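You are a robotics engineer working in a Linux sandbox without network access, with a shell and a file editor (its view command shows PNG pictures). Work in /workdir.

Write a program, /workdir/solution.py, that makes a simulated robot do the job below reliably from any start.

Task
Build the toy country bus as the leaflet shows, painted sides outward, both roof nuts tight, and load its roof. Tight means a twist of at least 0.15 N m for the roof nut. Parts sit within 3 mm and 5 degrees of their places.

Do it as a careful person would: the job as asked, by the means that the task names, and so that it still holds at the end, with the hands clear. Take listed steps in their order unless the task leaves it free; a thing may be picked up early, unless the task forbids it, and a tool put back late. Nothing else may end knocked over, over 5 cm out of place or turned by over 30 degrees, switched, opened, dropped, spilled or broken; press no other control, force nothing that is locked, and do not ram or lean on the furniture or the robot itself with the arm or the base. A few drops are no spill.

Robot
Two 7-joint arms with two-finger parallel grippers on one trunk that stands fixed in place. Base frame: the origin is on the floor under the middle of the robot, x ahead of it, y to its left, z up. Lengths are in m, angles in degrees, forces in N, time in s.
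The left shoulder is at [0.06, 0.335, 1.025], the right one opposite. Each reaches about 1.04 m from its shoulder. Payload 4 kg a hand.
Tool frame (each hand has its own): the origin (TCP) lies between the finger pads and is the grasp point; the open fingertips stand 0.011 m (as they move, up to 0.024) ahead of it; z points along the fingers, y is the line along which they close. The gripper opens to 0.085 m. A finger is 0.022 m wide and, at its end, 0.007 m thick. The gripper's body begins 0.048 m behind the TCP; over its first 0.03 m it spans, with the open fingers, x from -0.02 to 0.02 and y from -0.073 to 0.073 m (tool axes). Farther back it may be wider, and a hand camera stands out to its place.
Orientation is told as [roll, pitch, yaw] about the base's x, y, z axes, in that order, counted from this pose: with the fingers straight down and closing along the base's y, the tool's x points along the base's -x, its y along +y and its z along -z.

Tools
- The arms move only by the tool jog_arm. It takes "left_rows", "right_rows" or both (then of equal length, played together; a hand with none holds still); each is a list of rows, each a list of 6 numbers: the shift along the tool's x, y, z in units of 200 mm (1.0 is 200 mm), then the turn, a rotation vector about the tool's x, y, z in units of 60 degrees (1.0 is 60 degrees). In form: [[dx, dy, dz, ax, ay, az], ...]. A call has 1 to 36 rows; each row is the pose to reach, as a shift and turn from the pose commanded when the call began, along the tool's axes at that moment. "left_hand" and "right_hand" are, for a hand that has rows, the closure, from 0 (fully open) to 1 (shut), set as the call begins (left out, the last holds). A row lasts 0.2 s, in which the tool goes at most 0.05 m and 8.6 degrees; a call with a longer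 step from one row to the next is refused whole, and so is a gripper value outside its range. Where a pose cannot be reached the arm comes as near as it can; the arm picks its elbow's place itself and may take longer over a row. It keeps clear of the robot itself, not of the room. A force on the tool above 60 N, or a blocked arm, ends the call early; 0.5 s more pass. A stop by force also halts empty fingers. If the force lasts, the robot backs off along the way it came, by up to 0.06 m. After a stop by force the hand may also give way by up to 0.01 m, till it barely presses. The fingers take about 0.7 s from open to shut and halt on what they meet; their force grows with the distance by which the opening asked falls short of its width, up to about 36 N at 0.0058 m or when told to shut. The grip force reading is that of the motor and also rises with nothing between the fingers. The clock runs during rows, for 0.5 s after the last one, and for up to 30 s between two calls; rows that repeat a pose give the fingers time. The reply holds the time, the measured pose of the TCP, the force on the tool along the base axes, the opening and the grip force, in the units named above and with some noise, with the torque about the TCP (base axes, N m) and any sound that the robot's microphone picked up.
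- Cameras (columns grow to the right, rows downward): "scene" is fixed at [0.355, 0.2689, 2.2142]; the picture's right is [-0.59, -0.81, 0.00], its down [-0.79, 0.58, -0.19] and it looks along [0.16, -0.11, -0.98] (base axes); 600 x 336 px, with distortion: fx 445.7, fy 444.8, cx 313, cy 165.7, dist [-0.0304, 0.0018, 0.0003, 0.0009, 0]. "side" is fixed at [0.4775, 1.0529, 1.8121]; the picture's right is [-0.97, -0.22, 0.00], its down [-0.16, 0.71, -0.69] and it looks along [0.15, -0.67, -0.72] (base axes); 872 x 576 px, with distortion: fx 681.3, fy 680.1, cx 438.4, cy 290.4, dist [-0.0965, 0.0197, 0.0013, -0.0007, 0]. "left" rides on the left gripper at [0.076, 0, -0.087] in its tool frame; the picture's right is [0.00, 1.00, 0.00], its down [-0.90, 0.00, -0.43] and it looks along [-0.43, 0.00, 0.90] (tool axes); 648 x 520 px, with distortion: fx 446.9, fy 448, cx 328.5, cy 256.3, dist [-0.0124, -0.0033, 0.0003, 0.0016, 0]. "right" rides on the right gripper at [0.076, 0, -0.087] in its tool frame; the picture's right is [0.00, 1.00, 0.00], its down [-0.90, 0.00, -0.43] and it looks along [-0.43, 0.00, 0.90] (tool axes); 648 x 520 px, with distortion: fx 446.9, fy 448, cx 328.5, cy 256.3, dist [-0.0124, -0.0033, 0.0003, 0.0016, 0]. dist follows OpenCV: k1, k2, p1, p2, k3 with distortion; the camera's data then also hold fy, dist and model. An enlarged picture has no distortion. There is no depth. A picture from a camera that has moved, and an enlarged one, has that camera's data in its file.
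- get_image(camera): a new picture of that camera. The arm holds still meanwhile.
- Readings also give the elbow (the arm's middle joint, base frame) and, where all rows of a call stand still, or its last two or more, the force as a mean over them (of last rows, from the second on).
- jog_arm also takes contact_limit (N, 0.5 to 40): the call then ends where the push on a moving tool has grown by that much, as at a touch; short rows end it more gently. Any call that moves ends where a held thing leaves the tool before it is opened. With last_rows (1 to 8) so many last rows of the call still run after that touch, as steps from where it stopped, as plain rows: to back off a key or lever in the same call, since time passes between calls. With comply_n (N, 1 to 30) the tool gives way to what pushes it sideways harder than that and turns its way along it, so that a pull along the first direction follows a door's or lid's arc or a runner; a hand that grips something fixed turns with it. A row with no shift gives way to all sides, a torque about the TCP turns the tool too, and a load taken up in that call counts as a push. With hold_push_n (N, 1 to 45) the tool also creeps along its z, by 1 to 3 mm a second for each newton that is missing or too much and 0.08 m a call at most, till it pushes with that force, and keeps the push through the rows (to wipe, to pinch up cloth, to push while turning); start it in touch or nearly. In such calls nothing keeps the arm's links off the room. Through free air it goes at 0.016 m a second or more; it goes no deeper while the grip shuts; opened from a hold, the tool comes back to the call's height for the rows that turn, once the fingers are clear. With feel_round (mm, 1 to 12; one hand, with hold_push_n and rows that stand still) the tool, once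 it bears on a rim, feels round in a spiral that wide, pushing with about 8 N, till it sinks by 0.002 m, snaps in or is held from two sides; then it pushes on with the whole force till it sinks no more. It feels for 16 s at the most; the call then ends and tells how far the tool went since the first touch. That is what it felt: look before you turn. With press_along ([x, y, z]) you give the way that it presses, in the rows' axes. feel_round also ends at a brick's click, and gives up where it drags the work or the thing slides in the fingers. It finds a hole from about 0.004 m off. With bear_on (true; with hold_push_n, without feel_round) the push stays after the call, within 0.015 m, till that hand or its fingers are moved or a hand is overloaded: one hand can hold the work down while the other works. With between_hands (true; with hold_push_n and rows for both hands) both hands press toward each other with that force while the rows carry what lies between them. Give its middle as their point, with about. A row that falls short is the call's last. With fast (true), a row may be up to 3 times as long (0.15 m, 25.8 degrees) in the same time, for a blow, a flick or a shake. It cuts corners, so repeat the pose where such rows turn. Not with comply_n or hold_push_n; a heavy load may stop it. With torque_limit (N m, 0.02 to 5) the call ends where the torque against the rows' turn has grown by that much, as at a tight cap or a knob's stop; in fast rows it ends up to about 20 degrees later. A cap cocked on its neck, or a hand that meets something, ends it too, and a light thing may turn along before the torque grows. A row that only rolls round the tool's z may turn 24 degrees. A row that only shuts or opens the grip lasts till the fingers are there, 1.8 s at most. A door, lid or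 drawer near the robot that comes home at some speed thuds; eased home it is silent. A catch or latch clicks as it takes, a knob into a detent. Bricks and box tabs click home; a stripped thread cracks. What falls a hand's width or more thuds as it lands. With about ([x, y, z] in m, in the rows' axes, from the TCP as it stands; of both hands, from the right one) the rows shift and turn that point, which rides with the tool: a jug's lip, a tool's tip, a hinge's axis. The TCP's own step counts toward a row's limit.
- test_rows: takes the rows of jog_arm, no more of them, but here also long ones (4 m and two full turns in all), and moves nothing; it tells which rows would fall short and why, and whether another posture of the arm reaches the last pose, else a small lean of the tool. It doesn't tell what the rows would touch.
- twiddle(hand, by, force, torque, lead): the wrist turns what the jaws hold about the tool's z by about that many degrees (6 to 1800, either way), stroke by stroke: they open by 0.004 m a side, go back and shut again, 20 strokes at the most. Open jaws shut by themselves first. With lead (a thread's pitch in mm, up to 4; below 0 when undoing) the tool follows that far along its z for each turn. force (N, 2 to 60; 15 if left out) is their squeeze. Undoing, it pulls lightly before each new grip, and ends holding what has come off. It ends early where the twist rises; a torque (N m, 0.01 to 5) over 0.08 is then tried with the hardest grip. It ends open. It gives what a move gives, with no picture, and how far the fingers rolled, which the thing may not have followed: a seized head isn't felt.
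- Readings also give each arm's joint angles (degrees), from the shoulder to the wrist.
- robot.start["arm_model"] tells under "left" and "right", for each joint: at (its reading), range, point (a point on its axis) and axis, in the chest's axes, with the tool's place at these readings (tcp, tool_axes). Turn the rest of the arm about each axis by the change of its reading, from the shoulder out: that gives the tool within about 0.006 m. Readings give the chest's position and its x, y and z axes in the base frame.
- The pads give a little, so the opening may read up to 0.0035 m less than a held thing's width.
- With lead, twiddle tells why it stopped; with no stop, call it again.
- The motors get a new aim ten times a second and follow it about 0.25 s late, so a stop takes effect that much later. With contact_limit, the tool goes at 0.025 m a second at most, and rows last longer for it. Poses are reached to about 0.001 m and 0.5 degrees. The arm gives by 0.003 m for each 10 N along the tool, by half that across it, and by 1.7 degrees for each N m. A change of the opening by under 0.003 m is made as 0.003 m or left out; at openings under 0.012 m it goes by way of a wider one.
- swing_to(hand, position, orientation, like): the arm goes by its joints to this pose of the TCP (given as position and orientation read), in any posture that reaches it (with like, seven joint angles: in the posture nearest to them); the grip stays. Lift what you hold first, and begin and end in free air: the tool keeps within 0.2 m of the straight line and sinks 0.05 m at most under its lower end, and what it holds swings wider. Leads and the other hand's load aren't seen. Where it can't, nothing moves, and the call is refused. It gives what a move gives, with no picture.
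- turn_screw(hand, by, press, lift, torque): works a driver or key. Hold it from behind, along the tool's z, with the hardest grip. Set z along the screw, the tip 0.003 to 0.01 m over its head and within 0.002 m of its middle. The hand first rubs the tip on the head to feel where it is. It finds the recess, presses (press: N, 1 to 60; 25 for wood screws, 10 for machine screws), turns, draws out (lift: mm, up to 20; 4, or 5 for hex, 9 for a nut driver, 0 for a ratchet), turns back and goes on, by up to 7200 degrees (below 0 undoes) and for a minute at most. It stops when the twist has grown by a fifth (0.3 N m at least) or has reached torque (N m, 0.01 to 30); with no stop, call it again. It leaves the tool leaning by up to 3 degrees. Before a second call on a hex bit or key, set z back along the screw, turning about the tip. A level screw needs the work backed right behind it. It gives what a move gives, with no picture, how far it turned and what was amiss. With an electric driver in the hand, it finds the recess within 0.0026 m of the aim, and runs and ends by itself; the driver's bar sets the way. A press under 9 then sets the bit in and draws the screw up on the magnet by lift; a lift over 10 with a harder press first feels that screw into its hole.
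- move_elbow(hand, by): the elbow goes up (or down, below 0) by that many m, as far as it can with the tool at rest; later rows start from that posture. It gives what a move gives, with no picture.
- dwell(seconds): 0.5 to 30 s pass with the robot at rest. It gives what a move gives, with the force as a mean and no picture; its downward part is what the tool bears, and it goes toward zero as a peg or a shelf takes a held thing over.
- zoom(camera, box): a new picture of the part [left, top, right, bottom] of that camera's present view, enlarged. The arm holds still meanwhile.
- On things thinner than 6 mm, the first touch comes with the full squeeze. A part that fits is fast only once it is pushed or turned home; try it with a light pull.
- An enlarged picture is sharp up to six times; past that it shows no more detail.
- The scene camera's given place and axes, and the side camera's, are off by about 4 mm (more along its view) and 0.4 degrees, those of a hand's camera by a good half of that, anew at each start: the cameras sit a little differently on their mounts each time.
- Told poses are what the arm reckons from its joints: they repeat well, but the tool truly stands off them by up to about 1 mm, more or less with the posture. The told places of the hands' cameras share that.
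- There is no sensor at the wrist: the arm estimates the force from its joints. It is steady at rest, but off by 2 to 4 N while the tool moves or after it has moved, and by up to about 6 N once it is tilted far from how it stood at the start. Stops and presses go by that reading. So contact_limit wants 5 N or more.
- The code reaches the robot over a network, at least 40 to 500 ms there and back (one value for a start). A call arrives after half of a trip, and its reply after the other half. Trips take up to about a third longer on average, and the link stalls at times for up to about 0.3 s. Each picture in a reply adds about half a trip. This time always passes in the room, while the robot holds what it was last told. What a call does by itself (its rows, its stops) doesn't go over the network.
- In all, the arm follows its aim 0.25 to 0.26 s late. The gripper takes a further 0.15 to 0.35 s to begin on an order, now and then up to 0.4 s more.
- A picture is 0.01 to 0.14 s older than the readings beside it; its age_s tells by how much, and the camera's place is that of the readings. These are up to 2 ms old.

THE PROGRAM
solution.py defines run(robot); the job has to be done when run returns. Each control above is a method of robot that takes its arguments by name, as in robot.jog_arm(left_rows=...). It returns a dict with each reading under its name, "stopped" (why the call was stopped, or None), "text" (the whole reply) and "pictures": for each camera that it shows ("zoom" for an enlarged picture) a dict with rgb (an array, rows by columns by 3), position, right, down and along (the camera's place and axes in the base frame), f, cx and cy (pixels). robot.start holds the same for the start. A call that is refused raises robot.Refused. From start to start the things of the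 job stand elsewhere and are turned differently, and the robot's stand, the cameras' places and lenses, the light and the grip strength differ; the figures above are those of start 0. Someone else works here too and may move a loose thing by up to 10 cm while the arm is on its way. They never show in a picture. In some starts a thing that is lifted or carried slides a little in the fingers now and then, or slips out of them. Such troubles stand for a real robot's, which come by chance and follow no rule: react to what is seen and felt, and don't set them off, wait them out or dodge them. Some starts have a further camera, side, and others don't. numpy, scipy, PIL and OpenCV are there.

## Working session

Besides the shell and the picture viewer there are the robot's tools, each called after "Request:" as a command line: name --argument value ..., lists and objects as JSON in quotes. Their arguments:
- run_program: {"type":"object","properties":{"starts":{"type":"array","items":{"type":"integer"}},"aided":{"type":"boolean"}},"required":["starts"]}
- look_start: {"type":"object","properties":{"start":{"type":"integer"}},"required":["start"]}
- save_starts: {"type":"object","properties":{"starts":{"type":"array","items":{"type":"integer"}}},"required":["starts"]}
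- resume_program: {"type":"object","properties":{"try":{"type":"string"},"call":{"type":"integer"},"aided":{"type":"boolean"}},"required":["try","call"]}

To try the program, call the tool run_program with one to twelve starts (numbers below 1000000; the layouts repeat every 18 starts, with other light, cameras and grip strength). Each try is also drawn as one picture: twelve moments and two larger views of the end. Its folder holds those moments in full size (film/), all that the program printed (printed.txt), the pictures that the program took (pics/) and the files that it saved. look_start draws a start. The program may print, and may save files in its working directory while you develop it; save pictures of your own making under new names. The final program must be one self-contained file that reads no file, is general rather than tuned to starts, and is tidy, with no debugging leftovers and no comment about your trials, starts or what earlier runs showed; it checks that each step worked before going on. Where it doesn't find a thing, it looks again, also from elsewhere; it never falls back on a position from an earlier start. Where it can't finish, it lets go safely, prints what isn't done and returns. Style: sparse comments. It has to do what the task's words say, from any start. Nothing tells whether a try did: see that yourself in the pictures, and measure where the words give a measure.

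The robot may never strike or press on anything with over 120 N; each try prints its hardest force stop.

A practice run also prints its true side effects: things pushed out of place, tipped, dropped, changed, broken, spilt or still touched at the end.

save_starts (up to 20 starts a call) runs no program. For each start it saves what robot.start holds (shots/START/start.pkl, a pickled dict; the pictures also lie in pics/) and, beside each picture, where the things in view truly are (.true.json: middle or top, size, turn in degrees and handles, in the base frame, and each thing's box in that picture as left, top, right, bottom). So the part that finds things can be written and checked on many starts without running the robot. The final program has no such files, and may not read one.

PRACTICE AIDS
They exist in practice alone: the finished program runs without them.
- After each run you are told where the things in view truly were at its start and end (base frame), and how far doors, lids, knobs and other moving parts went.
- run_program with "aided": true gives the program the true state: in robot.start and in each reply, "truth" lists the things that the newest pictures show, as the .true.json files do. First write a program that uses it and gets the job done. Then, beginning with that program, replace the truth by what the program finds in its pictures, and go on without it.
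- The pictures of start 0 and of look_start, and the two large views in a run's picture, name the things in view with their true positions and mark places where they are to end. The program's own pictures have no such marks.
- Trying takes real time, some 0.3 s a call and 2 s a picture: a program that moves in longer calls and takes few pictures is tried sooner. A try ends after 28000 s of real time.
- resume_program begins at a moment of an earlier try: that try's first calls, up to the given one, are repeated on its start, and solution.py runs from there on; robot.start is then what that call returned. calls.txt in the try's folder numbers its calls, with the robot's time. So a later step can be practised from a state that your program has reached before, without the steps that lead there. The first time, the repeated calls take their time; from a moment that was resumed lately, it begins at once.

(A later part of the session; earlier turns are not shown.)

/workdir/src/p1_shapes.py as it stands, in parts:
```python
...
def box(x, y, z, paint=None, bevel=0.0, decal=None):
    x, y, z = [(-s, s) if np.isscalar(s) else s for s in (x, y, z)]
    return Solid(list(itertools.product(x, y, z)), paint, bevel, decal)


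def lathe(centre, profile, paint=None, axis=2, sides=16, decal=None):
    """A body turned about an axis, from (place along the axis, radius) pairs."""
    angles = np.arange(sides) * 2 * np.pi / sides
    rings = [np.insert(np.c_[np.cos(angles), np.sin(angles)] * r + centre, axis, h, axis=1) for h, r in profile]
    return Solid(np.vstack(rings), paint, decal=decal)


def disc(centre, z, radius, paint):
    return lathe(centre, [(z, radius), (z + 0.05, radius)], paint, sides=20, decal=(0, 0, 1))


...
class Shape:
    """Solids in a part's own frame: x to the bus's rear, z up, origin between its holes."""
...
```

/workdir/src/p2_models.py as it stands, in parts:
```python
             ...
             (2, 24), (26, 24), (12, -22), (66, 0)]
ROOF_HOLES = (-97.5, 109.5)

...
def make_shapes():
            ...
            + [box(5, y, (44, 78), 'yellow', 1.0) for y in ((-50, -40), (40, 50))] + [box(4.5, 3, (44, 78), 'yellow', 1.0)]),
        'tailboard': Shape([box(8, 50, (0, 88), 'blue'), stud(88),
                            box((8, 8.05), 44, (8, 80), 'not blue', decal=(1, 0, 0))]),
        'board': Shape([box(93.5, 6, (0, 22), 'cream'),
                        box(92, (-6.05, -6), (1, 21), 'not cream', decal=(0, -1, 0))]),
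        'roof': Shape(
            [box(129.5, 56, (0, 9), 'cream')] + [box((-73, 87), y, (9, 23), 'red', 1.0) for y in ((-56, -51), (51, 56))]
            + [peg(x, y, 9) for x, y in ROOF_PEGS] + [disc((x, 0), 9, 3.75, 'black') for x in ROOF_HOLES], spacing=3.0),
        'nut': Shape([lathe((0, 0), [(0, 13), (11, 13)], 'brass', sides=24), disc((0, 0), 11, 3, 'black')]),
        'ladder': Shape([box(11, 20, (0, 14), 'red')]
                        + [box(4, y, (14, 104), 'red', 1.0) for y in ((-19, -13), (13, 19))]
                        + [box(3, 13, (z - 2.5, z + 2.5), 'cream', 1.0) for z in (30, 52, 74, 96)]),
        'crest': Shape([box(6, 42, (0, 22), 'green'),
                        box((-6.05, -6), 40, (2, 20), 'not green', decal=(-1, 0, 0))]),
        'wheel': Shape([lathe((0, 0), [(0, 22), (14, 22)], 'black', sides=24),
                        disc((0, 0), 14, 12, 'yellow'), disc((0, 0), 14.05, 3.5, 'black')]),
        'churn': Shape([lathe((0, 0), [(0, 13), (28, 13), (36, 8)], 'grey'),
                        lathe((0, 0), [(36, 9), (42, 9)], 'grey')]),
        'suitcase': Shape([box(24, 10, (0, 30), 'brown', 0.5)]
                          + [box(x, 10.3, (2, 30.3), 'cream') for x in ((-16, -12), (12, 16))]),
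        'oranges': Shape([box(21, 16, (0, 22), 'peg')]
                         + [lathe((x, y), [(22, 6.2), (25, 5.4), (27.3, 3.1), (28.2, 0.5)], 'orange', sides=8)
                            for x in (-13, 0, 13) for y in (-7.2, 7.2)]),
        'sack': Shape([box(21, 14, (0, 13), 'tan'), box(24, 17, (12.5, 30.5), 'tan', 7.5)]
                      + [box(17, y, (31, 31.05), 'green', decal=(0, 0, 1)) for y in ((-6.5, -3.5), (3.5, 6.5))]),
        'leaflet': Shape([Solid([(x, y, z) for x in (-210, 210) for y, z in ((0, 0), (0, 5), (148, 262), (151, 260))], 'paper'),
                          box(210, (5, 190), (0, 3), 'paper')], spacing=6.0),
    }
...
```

View /workdir/start0/pics/000_side.png

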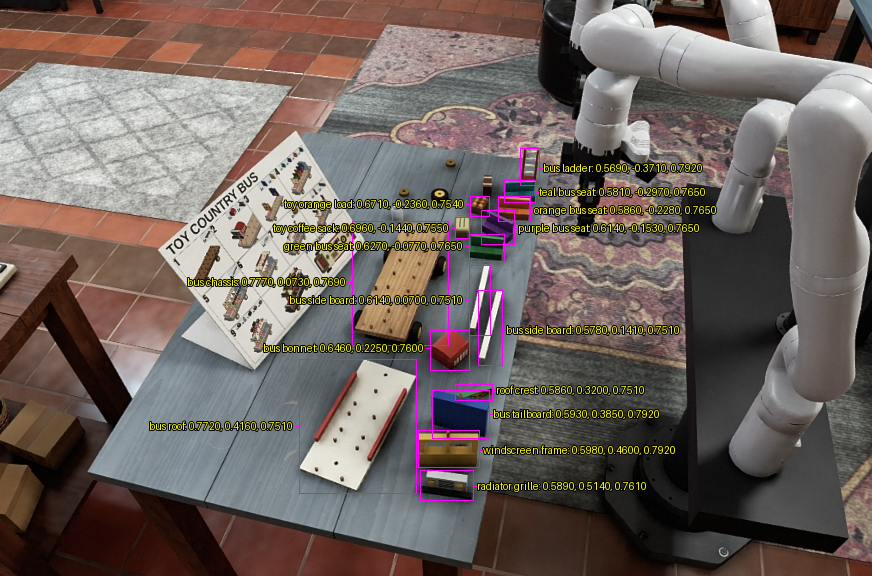

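```bash
cd /workdir; ls v runs runs/* | head -120; cat shots/0/pics/000_scene.true.json | head -c 2500
```

```text
runs:
002_start0
003_start0
004_start0
005_start0
006_start0
007_start0
008_start0
009_start0
010_start0
010_start13
010_start15
010_start2
010_start4
010_start8

runs/002_start0:
calls.txt
film
film.png
leaf.pkl
pics
printed.txt
solution.py

runs/003_start0:
calls.txt
film
film.png
leaf.pkl
pics
printed.txt
solution.py
z00.pkl
z01.pkl
z02.pkl
z03.pkl
z04.pkl
z05.pkl
z06.pkl
z07.pkl
z08.pkl
z09.pkl
z10.pkl
z11.pkl
z12.pkl
z13.pkl
z14.pkl
z15.pkl
z16.pkl
z17.pkl
z18.pkl
z19.pkl

runs/004_start0:
A_ch0.pkl
A_ch1.pkl
A_ch2.pkl
A_full.pkl
B_ch0.pkl
B_ch1.pkl
B_ch2.pkl
B_full.pkl
C_full.pkl
C_rf0.pkl
C_rf1.pkl
D_full.pkl
D_rf0.pkl
D_rf1.pkl
E0_crest.pkl
E0_frame.pkl
E0_full.pkl
E0_grille.pkl
E0_tailboard.pkl
E1_crest.pkl
E1_frame.pkl
E1_full.pkl
E1_grille.pkl
E1_tailboard.pkl
E2_crest.pkl
E2_frame.pkl
E2_full.pkl
E2_grille.pkl
E2_tailboard.pkl
F_board.pkl
F_bonnet.pkl
F_full.pkl
G0_case.pkl
G0_full.pkl
G0_ladder.pkl
G0_milk.pkl
G0_nut.pkl
G0_orange.pkl
G0_sack.pkl
G0_seat.pkl
G0_wheel.pkl
G1_case.pkl
G1_full.pkl
G1_ladder.pkl
G1_milk.pkl
G1_nut.pkl
G1_orange.pkl
G1_sack.pkl
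G1_seat.pkl
G1_wheel.pkl
G2_case.pkl
G2_full.pkl
G2_ladder.pkl
G2_milk.pkl
G2_nut.pkl
G2_orange.pkl
G2_sack.pkl
G2_seat.pkl
G2_wheel.pkl
calls.txt
film
film.png
pics
printed.txt
solution.py
{"time_s": 0.0, "things": [{"name": "bus chassis", "centre": [0.777, 0.073, 0.769], "size": [0.336, 0.136, 0.059], "yaw": -92.0, "tilt": 0, "foot_top_z": [0.74, 0.799], "box": [233, 78, 334, 158]}, {"name": "radiator grille", "centre": [0.589, 0.514, 0.761], "size": [0.024, 0.09, 0.042], "yaw": -86.0, "tilt": 0, "foot_top_z": [0.74, 0.782], "box": [196, 230, 216, 254]}, {"name": "bus bonnet", "centre": [0.646, 0.225, 0.76], "size": [0.056, 0.056, 0.041], "yaw": -118.0, "tilt": 0, "foot_top_z": [0.74, 0.781], "box": [260, 166, 280, 185]}, {"name": "windscreen frame", "centre": [0.598, 0.46, 0.792], "size": [0.02, 0.1, 0.104], "yaw": -77.0, "tilt": 0, "foot_top_z": [0.74, 0.844], "box": [201, 216, 233, 242]}, {"name": "bus tailboard", "centre": [0.593, 0.385, 0.792], "size": [0.016, 0.1, 0.104], "yaw": -94.0, "tilt": 0, "foot_top_z": [0.74, 0.844], "box": [225, 200, 250, 231]}, {"name": "green bus seat", "centre": [0.627, -0.077, 0.765], "size": [0.026, 0.074, 0.05], "yaw": -86.0, "tilt": 0, "foot_top_z": [0.74, 0.79], "box": [336, 115, 357, 140]}, {"name": "orange bus seat", "centre": [0.586, -0.228, 0.765], "size": [0.026, 0.074, 0.05], "yaw": -84.0, "tilt": 0, "foot_top_z": [0.74, 0.79], "box": [378, 100, 400, 124]}, {"name": "purple bus seat", "centre": [0.614, -0.153, 0.765], "size": [0.026, 0.074, 0.05], "yaw": -116.0, "tilt": 0, "foot_top_z": [0.74, 0.79], "box": [360, 105, 374, 131]}, {"name": "teal bus seat", "centre": [0.581, -0.297, 0.765], "size": [0.026, 0.074, 0.05], "yaw": -73.0, "tilt": 0, "foot_top_z": [0.74, 0.79], "box": [394, 91, 418, 113]}, {"name": "bus side board",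 "centre": [0.578, 0.141, 0.751], "size": [0.187, 0.012, 0.022], "yaw": -91.0, "tilt": 0, "foot_top_z": [0.74, 0.762], "box": [278, 160, 327, 195]}, {"name": "bus side board", "centre": [0.614, 0.07, 0.751], "size": [0.187, 0.012, 0.022], "yaw": -89.0, "tilt": 0, "foot_top_z": [0.74, 0.762], "box": [290, 138, 336, 175]}, {"name": "bus roof", "centre": [0.772, 0.416, 0.751], "size": [0.259, 0.112, 0.023], "yaw": -99.0, "tilt": 0, "foot_top_z": [0.74, 0.763], "box": [159, 147, 245, 211]}, {"name": "roof crest", "centre": [0.586, 0.32, 0.751], "size": [0.012, 0.084, 0.022], "yaw": -56.0, "tilt": 0, "foot_top_z": [0.74, 0.762], "box": [244, 201, 269, 213]}, {"name": "bus ladder", "centre": [0.569, -0.371, 0.792], "size": [0.022, 0.04, 0.104], "yaw": -86.0, "tilt": 0, "foot_top_z": [0.74, 0.844], "box": [417, 80, 436, 101]}, {"name": "toy coffee sack", "centre": [0.696, -0.144, 0.
```

```bash
cd /workdir; ls -lat v | head -60; ls runs/003_start0/pics | head -40; cat dev/rect.py | head -40; cat dev/calib.py dev/bundle.py
```

```text
total 21004
-rw-r--r--  1 agent agent 2458676 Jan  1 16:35 a.png
drwxr-xr-x 10 agent agent    4096 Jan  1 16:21 ..
-rw-r--r--  1 agent agent 4469345 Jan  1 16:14 b.png
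drwxr-xr-x  2 agent agent    4096 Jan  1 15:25 .
-rw-r--r--  1 agent agent 1714669 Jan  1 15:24 mosaic_s.png
-rw-r--r--  1 agent agent 6629947 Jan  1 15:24 mosaic.png
-rw-r--r--  1 agent agent 3194804 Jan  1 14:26 scenes1.png
-rw-r--r--  1 agent agent 3020764 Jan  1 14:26 scenes0.png
000_left.json
000_left.png
000_right.json
000_right.png
000_scene.json
000_scene.png
000_side.json
000_side.png
002_left.json
002_left.png
003_zoom.json
003_zoom.png
004_zoom.json
004_zoom.png
005_zoom.json
005_zoom.png
006_zoom.json
006_zoom.png
007_zoom.json
007_zoom.png
008_zoom.json
008_zoom.png
009_zoom.json
009_zoom.png
010_zoom.json
010_zoom.png
011_zoom.json
011_zoom.png
012_zoom.json
012_zoom.png
013_zoom.json
013_zoom.png
014_zoom.json
014_zoom.png
015_zoom.json
015_zoom.png
017_zoom.json
017_zoom.png
018_zoom.json
018_zoom.png
import sys, pickle, numpy as np, cv2
sys.path.insert(0,'/workdir/dev')
from base import *
def rect(files, c, yaw, z, hx, hy, s=5000):
    X,Y=np.meshgrid(np.arange(-hx,hx,1/s),np.arange(hy,-hy,-1/s))
    a=np.radians(yaw); P=np.stack([c[0]+X*np.cos(a)-Y*np.sin(a),c[1]+X*np.sin(a)+Y*np.cos(a),X*0+z],-1)
    out=np.zeros(X.shape+(3,),np.uint8)
    for f in files:
        p=pickle.load(open(f,'rb')); uv=project(p,P.reshape(-1,3)).reshape(X.shape+(2,)).astype(np.float32)
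        w=cv2.remap(p['rgb'],uv[...,0],uv[...,1],cv2.INTER_LINEAR); m=(uv[...,0]>2)&(uv[...,1]>2)&(uv[...,0]<645)&(uv[...,1]<517)
        out[m]=w[m]
    out=out[:,:,::-1].copy()
    for x in np.arange(-0.18,0.181,0.02):
        u=int(round((x+hx)*s)); cv2.line(out,(u,0),(u,8),(255,255,0)); cv2.putText(out,'%d'%round(x*1000),(u-12,22),0,.4,(255,255,0))
    return out
if __name__=='__main__':
    R='/workdir/runs/004_start0/'
    a=rect([R+f'A_ch{i}.pkl' for i in range(3)],[0.777,0.073],-92,0.799,0.18,0.065)
    b=rect([R+f'C_rf{i}.pkl' for i in range(2)],[0.772,0.416],-99,0.757,0.18,0.065)
    cv2.imwrite('/workdir/v/a.png',np.vstack([a,b]))
from lib import *
R='/workdir/runs/004_start0/'
truth={t['name']:t for t in json.load(open('/workdir/shots/0/pics/000_scene.true.json'))['things']}
def tp(name,shape,k=None):
    t=truth[name]; T=upright(*t['centre'][:2],0.74,t['yaw']); m=SHAPES[shape].middle
    return T@frame((-m[0],-m[1],-SHAPES[shape].points[:,2].min()))
objs={
 'chassis':(upright(0.777,0.073,0.79,-92),'A_ch0 A_ch1 A_ch2 B_ch0 B_ch1 B_ch2 A_full B_full'),
 'roof':(tp('bus roof','roof'),'C_rf0 C_rf1 D_rf0 D_rf1 C_full'),
 'grille':(tp('radiator grille','grille'),'E0_grille E1_grille E2_grille'),
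 'windscreen':(tp('windscreen frame','windscreen'),'E0_frame E1_frame E2_frame'),
 'tailboard':(tp('bus tailboard','tailboard'),'E0_tailboard E1_tailboard E2_tailboard'),
 'crest':(tp('roof crest','crest'),'E0_crest E1_crest E2_crest'),
 'bonnet':(tp('bus bonnet','bonnet'),'F_bonnet F_full A_full B_full'),
 'ladder':(tp('bus ladder','ladder'),'G0_ladder G1_ladder G2_ladder'),
 'teal seat':(tp('teal bus seat','teal seat'),'G0_seat G1_seat G2_seat'),
 'sack':(tp('toy coffee sack','sack'),'G0_sack G1_sack G2_sack'),
 'oranges':(tp('toy orange load','oranges'),'G0_orange G1_orange G2_orange'),
 'suitcase':(upright(0.67,-0.31,0.74,-90),'G0_case G1_case G2_case'),
 'wheel':(upright(0.76,-0.26,0.74,-90),'G0_wheel G1_wheel G2_wheel'),
 'nut':(upright(0.77,-0.39,0.74,-90),'G0_nut G1_nut G2_nut'),
 'churn':(upright(0.85,-0.16,0.74,-90),'G0_milk G1_milk G2_milk'),
}
if __name__=='__main__':
    ims=[];names=[]
    for n in sys.argv[1:]:
        T,vs=objs[n]
        for v in vs.split()[:3]:
            V=View(pk(R+v+'.pkl')); ims.append(V.rgb[:,:,::-1]); names.append(v)
    sheet(names,'/workdir/v/a.png',6,320,ims=ims)
from lib import *
from calib import objs,R
import copy
def morph(solid,p):
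    """p: shift of low/high faces along x,y,z (m)"""
    P=solid.points; lo,hi=P.min(0),P.max(0)
    f=(P-lo)/np.maximum(hi-lo,1e-9)
    if solid.decal is not None:
        k=np.argmax(np.abs(solid.decal)); f[:,k]=1.0
    return Solid((P+p[:3]*(1-f)+p[3:]*f)/MM,solid.paint,solid.bevel/MM,solid.decal)
def samples(sh,T,view,blockers=()):
    p,a,w=sh.outline(apply(inv(T),view.eye)); own=sh.owner.astype(int)
    order=[i for i,s in enumerate(sh.solids) if s.decal is None]+[i for i,s in enumerate(sh.solids) if s.decal is not None]
    ok=view.sees(apply(T,p),blockers)
    return [(order[k],p[ok&(own==k)],a[ok&(own==k)],w[ok&(own==k)]) for k in set(own)]
def measure(view,P,A,width):
    px=view.project(P); t=unit(view.project(P+1e-4*A)-px); n=t@np.array([[0,1.0],[-1.0,0]])
    off=np.arange(-30,31)*max(0.5,width/5); step=off[1]-off[0]
    tone=cv2.GaussianBlur(view.tone,(0,0),max(0.8,step)); L=0
    for sl in (-2,-1,0,1,2):
        g=(px+sl*t)[:,None]+off[None,:,None]*n[:,None]
        L=L+cv2.remap(tone,g.astype(np.float32),None,cv2.INTER_LINEAR,borderMode=cv2.BORDER_REPLICATE)/5
    s=np.linalg.norm(np.gradient(L,axis=1),axis=2)/step*max(1,step); st=s**2/(s**2+0.04**2)
    l,m,r=s[:,:-2],s[:,1:-1],s[:,2:]; pkk=(m>l)&(m>=r)
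    pl=off[1:-1]+np.where(pkk,(l-r)/(2*np.minimum(l-2*m+r,-1e-9)),0)*step
    sh=np.where(pkk,st[:,1:-1],0)*np.exp(-0.5*(pl/width)**2); tot=sh.sum(1)
    return px,n,(sh*pl).sum(1)/np.maximum(tot,1e-9),tot/(tot+0.15)
def run(names,cam,free=True,mount=None,widths=(1.2,1.0,0.8,0.6,0.5,0.4,0.3,0.3,0.25,0.25),prior=2.0):
    views={}; O={}
    mount=np.eye(4) if mount is None else mount
    for n in names:
        T,vs=objs[n]; vs=vs.split()
        for v in vs:
            if v not in views: views[v]=View(pk(R+v+'.pkl'),mount)
        sh=SHAPES[n]
        T,q=fit(sh,T,[views[v] for v in vs],np.r_[.008,.008,.001,.003,.003,.2] if n in('suitcase','wheel','nut','churn') else spread(2,1))
        T=upright(T[0,3],T[1,3],objs[n][0][2,3],yaw_of(T))
        O[n]=dict(T=T,vs=vs,p=np.zeros((len(sh.solids),6)))
    groups=sorted({v.split('_')[0] for v in views}); G={g:np.zeros(6) for g in groups}; M=untwist(mount)
    for wmm in widths:
        idx={}; N=6
        for g in groups: idx[g]=N; N+=6
        for n in names: idx[n]=N; N+=3+O[n]['p'].size
        H=np.zeros((N,N)); b=np.zeros(N)
        def pri(i,s,val): 
            s=np.atleast_1d(s); k=np.arange(i,i+len(s)); H[k,k]+=1/s**2; b[k]-=val/s**2
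        pri(0,spread(2.5,.25),M)
        for g in groups: pri(idx[g],spread(0.5,0.06),G[g])
        for v,V in views.items(): V.pose=V.told@twist(G[v.split('_')[0]])@twist(M)
        for n in names:
            o=O[n]; sol=[morph(s,p) for s,p in zip(SHAPES[n].solids,o['p'])]; o['sol']=sol; shp=Shape(sol,1.5)
            pri(idx[n],np.array([1,1,1.]),np.zeros(3)); pri(idx[n]+3,np.ones(o['p'].size)*(prior*MM if free else 1e-7),o['p'].ravel())
            for i,s0 in enumerate(SHAPES[n].solids):
                k=idx[n]+3+6*i; ext=np.ptp(s0.points,axis=0)
                def tie(a,b_,va,vb):
                    w=1/(1e-6)**2; H[a,a]+=w;H[b_,b_]+=w;H[a,b_]-=w;H[b_,a]-=w; b[a]-=w*(va-vb); b[b_]+=w*(va-vb)
                if s0.paint=='peg' and ext[0]<7e-3:
                    for c in range(3): tie(k+c,k+c+3,o['p'][i,c],o['p'][i,c+3])
                    tie(k+2,idx[n]+3+5,o['p'][i,2],o['p'][0,5])
            if n=='chassis': pri(idx[n]+3+5,1e-6,o['p'][0,5])
            else: pri(idx[n]+3+2,1e-6,o['p'][0,2])
            o['info']=np.zeros(o['p'].shape)
            for v in o['vs']:
                V=views[v]; T=o['T']
                for i,p,a,w in samples(shp,T,V):
                    if not len(p): continue
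                    P=apply(T,p); A=a@T[:3,:3].T; dist=np.linalg.norm(P-V.eye,axis=1).mean(); ppm=V.K[0,0]/dist*MM
                    px,nn,miss,tr=measure(V,P,A,max(wmm*ppm,0.8))
                    S=np.stack([((V.project(P+1e-5*e)-px)*nn).sum(1)/1e-5 for e in np.eye(3)],1)
                    Sl=S@T[:3,:3]; Sc=S@V.pose[:3,:3]; Pc=apply(inv(V.pose),P)
                    J=np.zeros((len(p),N)); Jc=-np.c_[Sc,np.cross(Pc,Sc)]
                    J[:,:6]=Jc; g=idx[v.split('_')[0]]; J[:,g:g+6]=Jc
                    k=idx[n]; J[:,k:k+2]=Sl[:,:2]; J[:,k+2]=np.cross(p,Sl)[:,2]
                    lo,hi=sol[i].points.min(0),sol[i].points.max(0); f=np.clip((p-lo)/np.maximum(hi-lo,1e-9),0,1)
                    if sol[i].decal is not None: f[:,np.argmax(np.abs(sol[i].decal))]=1
                    J[:,k+3+6*i:k+6+6*i]=Sl*(1-f); J[:,k+6+6*i:k+9+6*i]=Sl*f
                    ww=tr*w/max(0.5*ppm,1.0)**2
                    H+=J.T@(J*ww[:,None]); b+=J.T@(ww*miss)
        C=np.linalg.inv(H); d=C@b; M=M+d[:6]
        for g in groups: G[g]+=d[idx[g]:idx[g]+6]
        for n in names:
            o=O[n]; k=idx[n]; o['T']=o['T']@upright(d[k],d[k+1],0,np.degrees(d[k+2])); o['p']+=d[k+3:k+3+o['p'].size].reshape(-1,6)
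            o['sd']=np.sqrt(np.diag(C))[k+3:k+3+o['p'].size].reshape(-1,6)
    print('mount',(M[:3]*1e3).round(2),np.degrees(M[3:]).round(3))
    for g in groups: print(g,(G[g][:3]*1e3).round(2),np.degrees(G[g][3:]).round(3))
    ims=[];lab=[]
    for n in names:
        o=O[n]; print('==',n,o['T'][:3,3].round(4),round(yaw_of(o['T']),1))
        for s,sd in zip(o['sol'],o['sd']):
            lo,hi=s.points.min(0)/MM,s.points.max(0)/MM; q=lambda k:'?' if sd[k]>1.2*MM else ' '
            if s.paint=='peg' and hi[0]-lo[0]<9: print('  peg %.1f %.1f d %.1f %.1f top %.1f'%(*(lo+hi)[:2]/2,*(hi-lo)[:2],hi[2]))
            else: print('  %-7s'%s.paint,'  '.join('%6.1f%s%6.1f%s'%(lo[k],q(k),hi[k],q(k+3)) for k in range(3)))
        for v in o['vs'][:3]: ims.append(overlay(views[v],[(Shape(o['sol']),o['T'])])); lab.append(v)
    sheet(lab,'/workdir/v/a.png',3 if len(ims)<10 else 6 if len(ims)>12 else 4,648 if len(ims)<10 else 320 if len(ims)>12 else 480,ims=ims)
    return O,M
if __name__=='__main__':
    run(sys.argv[1:],None,mount=twist(np.r_[np.array([-.8,-1,2])*MM,np.radians([.1,.1,-.22])]) if not objs[sys.argv[1]][1].startswith("G") else None)
```

```bash
cd /workdir; python3 - <<'E'
import cv2,glob,numpy as np
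fs=sorted(glob.glob('runs/003_start0/pics/*_zoom.png'))
print(len(fs))
ims=[cv2.resize(cv2.imread(f),(486,390)) for f in fs[:12]]
cv2.imwrite('v/a.png',np.vstack([np.hstack(ims[i:i+4]) for i in (0,4,8)]))
E
```

```text
20
```

View /workdir/v/a.png

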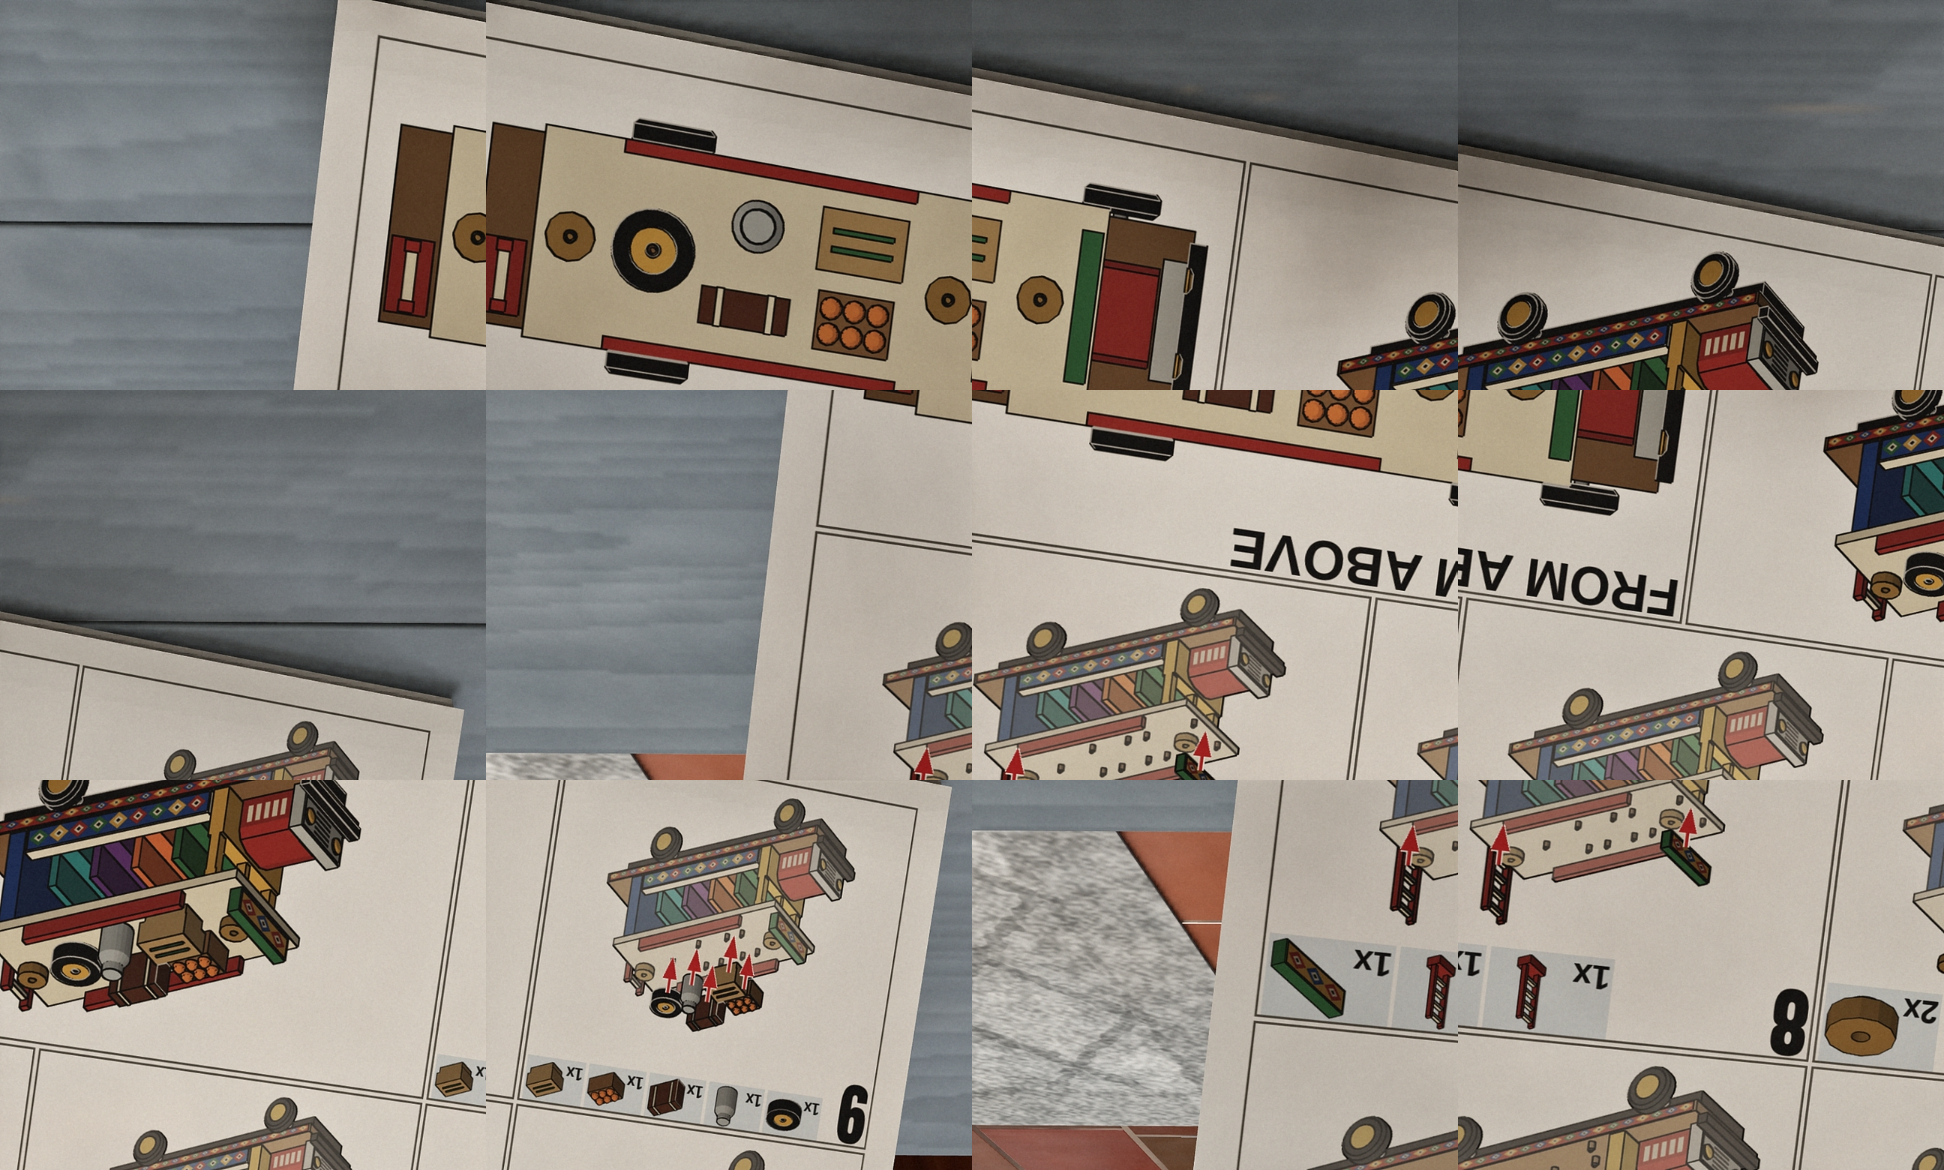

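```bash
cd /workdir/dev; timeout 500 python3 bundle.py suitcase wheel nut churn oranges 2>&1 | grep -v "^  orange"
```

```text
mount [0.07 0.26 1.93] [ 0.068 -0.028 -0.154]
G0 [-0.07  0.18 -0.  ] [-0.006 -0.004  0.   ]
G1 [ 0.03 -0.09 -0.12] [-0.003 -0.011 -0.004]
G2 [ 0.04 -0.08  0.21] [ 0.012  0.014 -0.005]
== suitcase [ 0.6666 -0.3091  0.74  ] -82.0
  brown    -23.9   23.9    -10.0    9.7     -0.0   33.8 
  cream    -16.1  -11.9    -10.3   10.6      1.7   34.0 
  cream     11.9   16.1    -10.4   10.5      1.4   34.1 
== wheel [ 0.7776 -0.2562  0.74  ] -88.0
  black    -22.0   22.0    -22.0   22.1     -0.0   13.9 
  yellow   -12.6   12.6    -12.6   12.7     14.2?  14.2 
  black     -3.6    3.6     -3.7    3.5     14.1?  14.1 
== nut [ 0.7656 -0.3904  0.74  ] -116.6
  brass    -12.6   12.4    -12.9   13.9     -0.0   11.4 
  black     -3.6    3.8     -4.0    3.0     12.7?  12.8 
== churn [ 0.8573 -0.1563  0.74  ] -84.3
  grey     -14.1   13.9    -12.5   14.6     -0.0   36.6 
  grey      -9.2    9.3     -9.5    7.5?    36.6   42.8 
== oranges [ 0.6722 -0.2347  0.74  ] -100.0
  peg      -20.7   21.0    -16.0   15.8      0.0   21.3 
```

View /workdir/v/a.png

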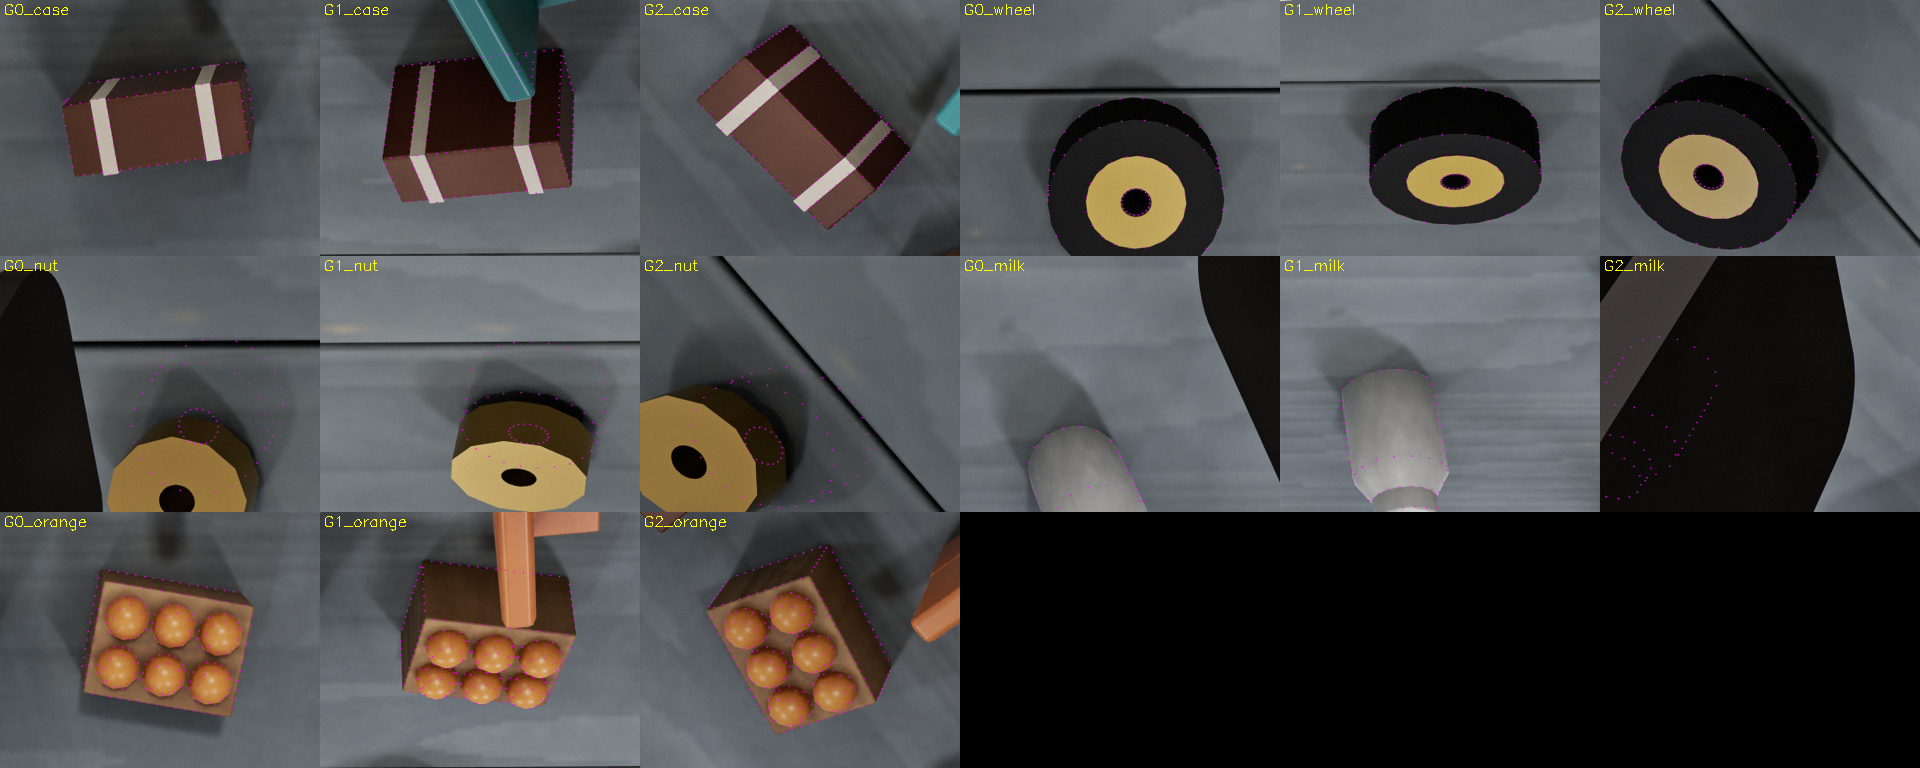

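```bash
cd /workdir/dev; sed -i "s/upright(0.77,-0.39,0.74,-90),'G0_nut G1_nut G2_nut'/upright(0.778,-0.392,0.74,-90),'G0_nut G1_nut G2_nut'/; s/upright(0.85,-0.16,0.74,-90),'G0_milk G1_milk G2_milk'/upright(0.857,-0.156,0.74,-90),'G0_milk G1_milk G1_full G0_full'/" calib.py
python3 - <<'E'
import re
s=open('/workdir/src/p2_models.py').read()
s=s.replace("box(24, 10, (0, 30), 'brown', 0.5)","box(24, 10, (0, 34), 'brown')").replace("box(x, 10.3, (2, 30.3), 'cream')","box(x, 10.3, (2, 34.2), 'cream')")
s=s.replace("disc((0, 0), 14, 12, 'yellow')","disc((0, 0), 14, 12.6, 'yellow')")
open('/workdir/src/p2_models.py','w').write(s)
E
timeout 500 python3 bundle.py wheel nut churn 2>&1 | grep -v "^  orange"; python3 - <<'E'
import cv2,pickle,numpy as np
R='/workdir/runs/004_start0/'
a=cv2.imread('/workdir/v/a.png'); print(a.shape)
cv2.imwrite('/workdir/v/a.png',a[520:])
E
```

```text
mount [0.21 0.47 1.64] [ 0.058 -0.113  0.181]
G0 [-0.04  0.08 -0.09] [-0.008 -0.009 -0.028]
G1 [-0.09 -0.12  0.12] [ 0.013 -0.013  0.047]
G2 [0.14 0.06 0.03] [-0.001  0.015 -0.008]
== wheel [ 0.7779 -0.2572  0.74  ] -88.5
  black    -22.0   22.0    -22.1   22.1     -0.0   13.9 
  yellow   -12.6   12.6    -12.6   12.7     14.1?  14.2 
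  black     -3.6    3.6     -3.7    3.5     14.1?  14.2 
== nut [ 0.7805 -0.3968  0.74  ] -96.0
  brass    -12.8?  12.8?   -13.1?  13.1?     0.0   11.8 
  black     -3.0?   3.0?    -3.0?   3.0?    11.0?  11.1?
== churn [ 0.8594 -0.1577  0.74  ] -64.4
  grey     -14.2   13.9    -13.5   13.7     -0.0   36.9 
  grey      -9.0    9.3     -9.5    9.3     36.4   42.7 
(1560, 1944, 3)
```

View /workdir/v/a.png

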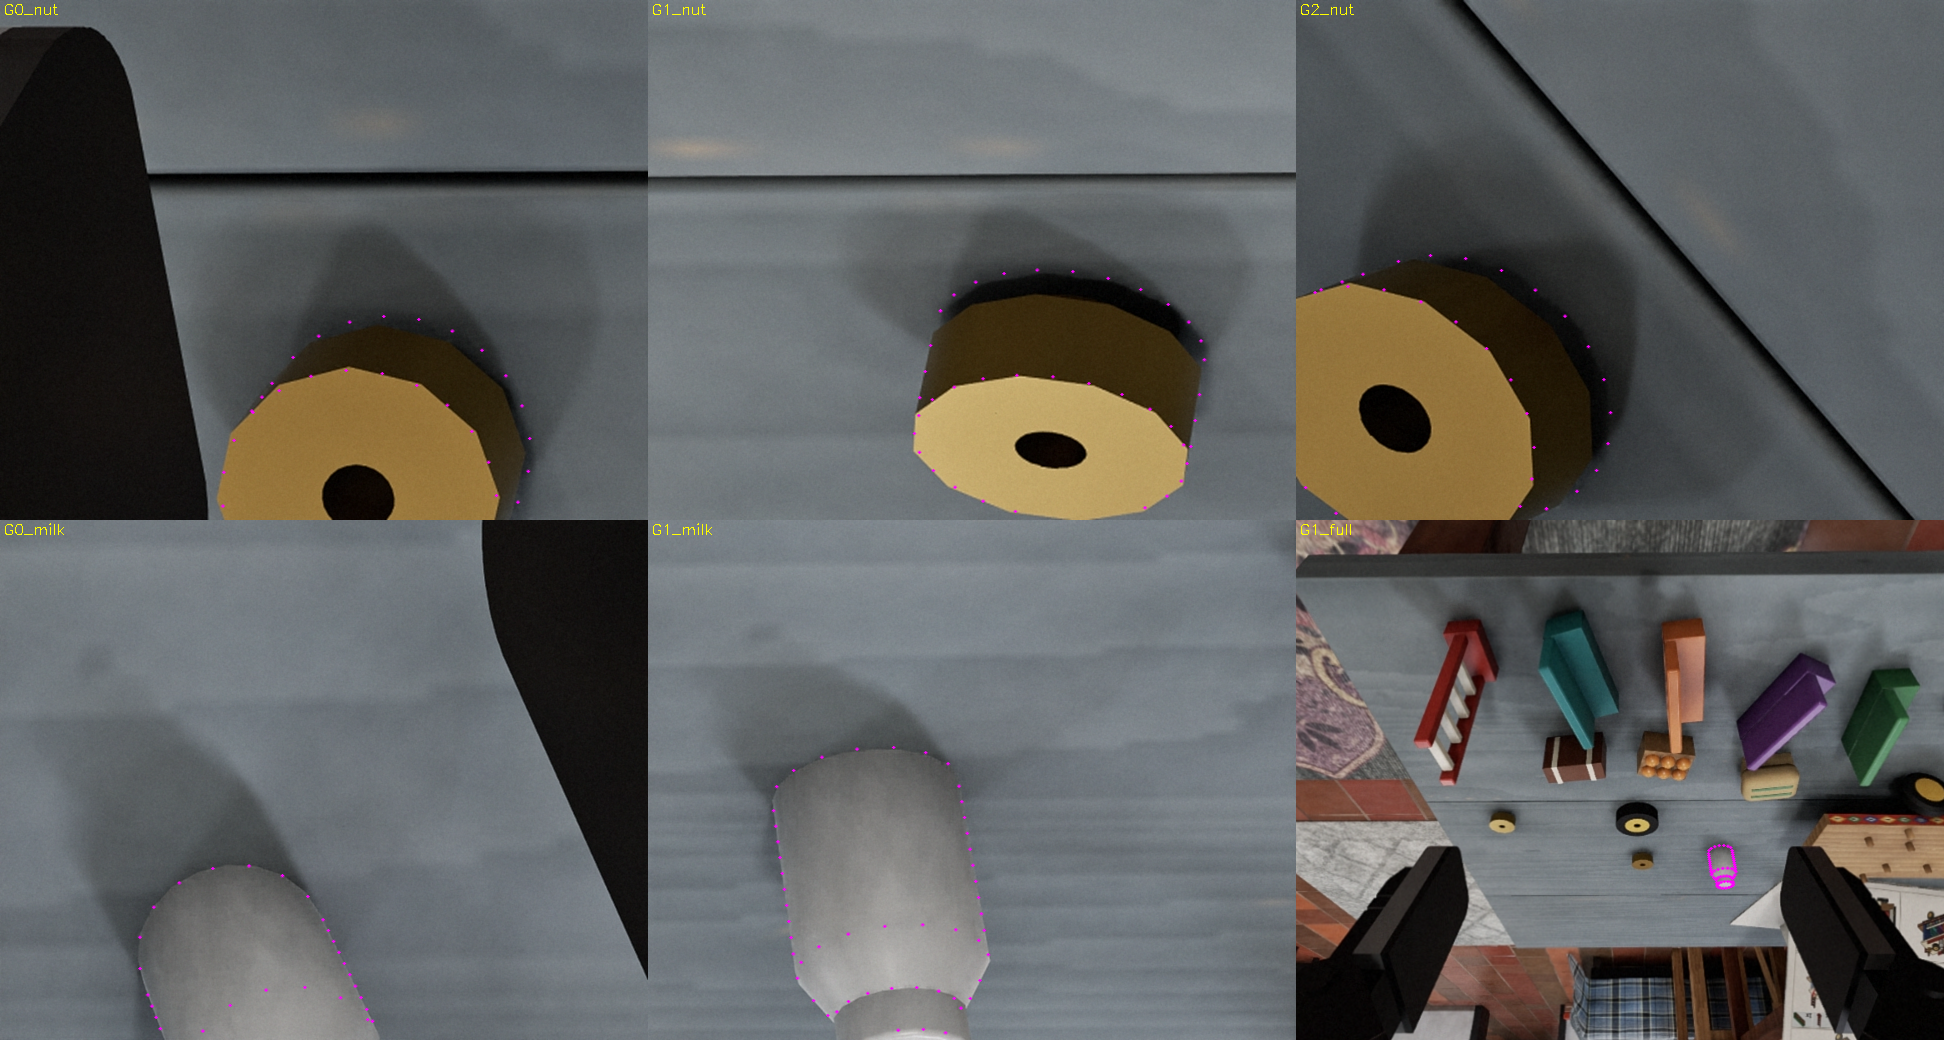

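```bash
cd /workdir/dev; python3 - <<'E'
s=open('/workdir/src/p2_models.py').read()
s=s.replace("""Shape([lathe((0, 0), [(0, 13), (11, 13)], 'brass', sides=24), disc((0, 0), 11, 3, 'black')])""","""Shape([lathe((0, 0), [(2.5, 13), (12, 13)], 'brass', sides=12), lathe((0, 0), [(0, 7), (2.5, 7)], 'black'),
                      disc((0, 0), 12, 3.4, 'black')])""")
s=s.replace("""lathe((0, 0), [(0, 13), (28, 13), (36, 8)], 'grey'),
                        lathe((0, 0), [(36, 9), (42, 9)], 'grey')""","""lathe((0, 0), [(0, 13.8), (29, 13.8), (36.5, 9)], 'grey'),
                        lathe((0, 0), [(36.5, 9.2), (42.7, 9.2)], 'grey')""")
s=s.replace("ROOF_HOLES = (-97.5, 109.5)","ROOF_HOLES = (-96.7, 110.3)")
open('/workdir/src/p2_models.py','w').write(s)
E
sed -i "s/upright(0.778,-0.392,0.74,-90),'G0_nut/upright(0.7805,-0.3968,0.74,-83),'G0_nut/" calib.py; sed -i "s/np.r_\[.008,.008,.001,.003,.003,.2\]/np.r_[.001,.001,.0002,.003,.003,.2]/" bundle.py
timeout 500 python3 bundle.py wheel nut suitcase 2>&1 | grep -A4 "== nut"; timeout 500 python3 bundle.py chassis roof 2>&1 | tail -62
```

```text
== nut [ 0.7809 -0.396   0.74  ] -90.5
  brass    -13.1?  13.1?   -13.2?  13.2?     2.5   12.3 
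  black     -7.0?   7.0?    -7.0?   7.0?     0.0?   2.5?
  black     -3.4?   3.4?    -3.4?   3.4?    12.0?  12.1?
== suitcase [ 0.6668 -0.309   0.74  ] -82.2
mount [-0.54 -1.06  2.42] [ 0.103  0.15  -0.251]
A [ 0.12 -0.1  -0.02] [-0.027 -0.016  0.015]
B [-0.13  0.1   0.1 ] [ 0.013 -0.006 -0.047]
C [-0.07 -0.06 -0.07] [-0.027 -0.001  0.033]
D [0.05 0.02 0.09] [ 0.048  0.031 -0.016]
== chassis [0.7778 0.075  0.79  ] -92.1
  wood    -167.0  168.0    -52.2   51.4    -11.2    0.0 
  black   -160.3  149.2    -35.7?  35.0?   -31.3  -12.0?
  black   -145.2 -101.6    -68.0  -54.3    -49.9   -5.7 
  black   -144.6 -102.1     54.3   68.2    -50.9?  -6.7 
  black     52.7   96.3    -68.1  -54.2    -49.5   -5.9 
  black     53.0   95.9     54.2   67.8    -50.4?  -6.4 
  peg -158.7 -20.0 d 6.0 6.0 top 9.0
  peg -158.7 20.1 d 6.0 6.0 top 9.0
  peg -135.6 -0.0 d 6.0 6.0 top 9.0
  peg -108.6 0.0 d 6.0 6.0 top 9.0
  peg 155.5 14.0 d 6.0 6.0 top 9.0
  peg 155.5 38.0 d 6.0 6.0 top 9.0
  peg -84.5 -30.1 d 6.0 6.0 top 9.0
  peg -84.6 30.1 d 6.0 6.0 top 9.0
  peg 122.6 -30.0 d 6.0 6.0 top 9.0
  peg 122.6 30.0 d 6.0 6.0 top 9.0
  peg -45.5 -22.0 d 6.0 6.0 top 9.0
  peg -45.5 22.1 d 6.0 6.0 top 9.0
  peg -3.5 -21.9 d 6.0 6.0 top 9.0
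  peg -3.5 22.1 d 6.0 6.0 top 9.0
  peg 38.5 -22.0 d 6.0 6.0 top 9.0
  peg 38.5 22.1 d 6.0 6.0 top 9.0
  peg 80.5 -22.0 d 6.0 6.0 top 9.0
  peg 80.6 22.1 d 6.0 6.0 top 9.0
  peg -55.5 -45.0 d 6.0 6.0 top 9.0
  peg -55.6 45.1 d 6.0 6.0 top 9.0
  peg 93.6 -45.0 d 6.0 6.0 top 9.0
  peg 93.5 45.0 d 6.0 6.0 top 9.0
== roof [0.7724 0.4167 0.74  ] -98.8
  cream   -130.0  129.3    -56.0   55.9      0.0    8.5 
  red      -72.5   86.5    -55.9  -49.5      9.0   22.5 
  red      -72.6   86.8     49.6   55.0      8.9   22.6 
  peg -122.2 -24.9 d 6.0 6.0 top 17.5
  peg -122.2 25.1 d 6.0 6.0 top 17.5
  peg -58.0 22.1 d 6.0 6.0 top 17.5
  peg -34.0 22.1 d 6.0 6.0 top 17.5
  peg -58.1 -21.9 d 6.0 6.0 top 17.5
  peg -34.0 -21.9 d 6.0 6.0 top 17.5
  peg 2.1 24.1 d 6.0 6.0 top 17.5
  peg 26.2 24.2 d 6.0 6.0 top 17.5
  peg 12.1 -21.9 d 6.0 6.0 top 17.5
  peg 66.3 0.0 d 6.0 6.0 top 17.5
  black   -100.4  -93.1     -4.0    3.3      9.2?   9.2 
  black    106.6  113.9     -3.8    3.5      8.5?   8.5 
```

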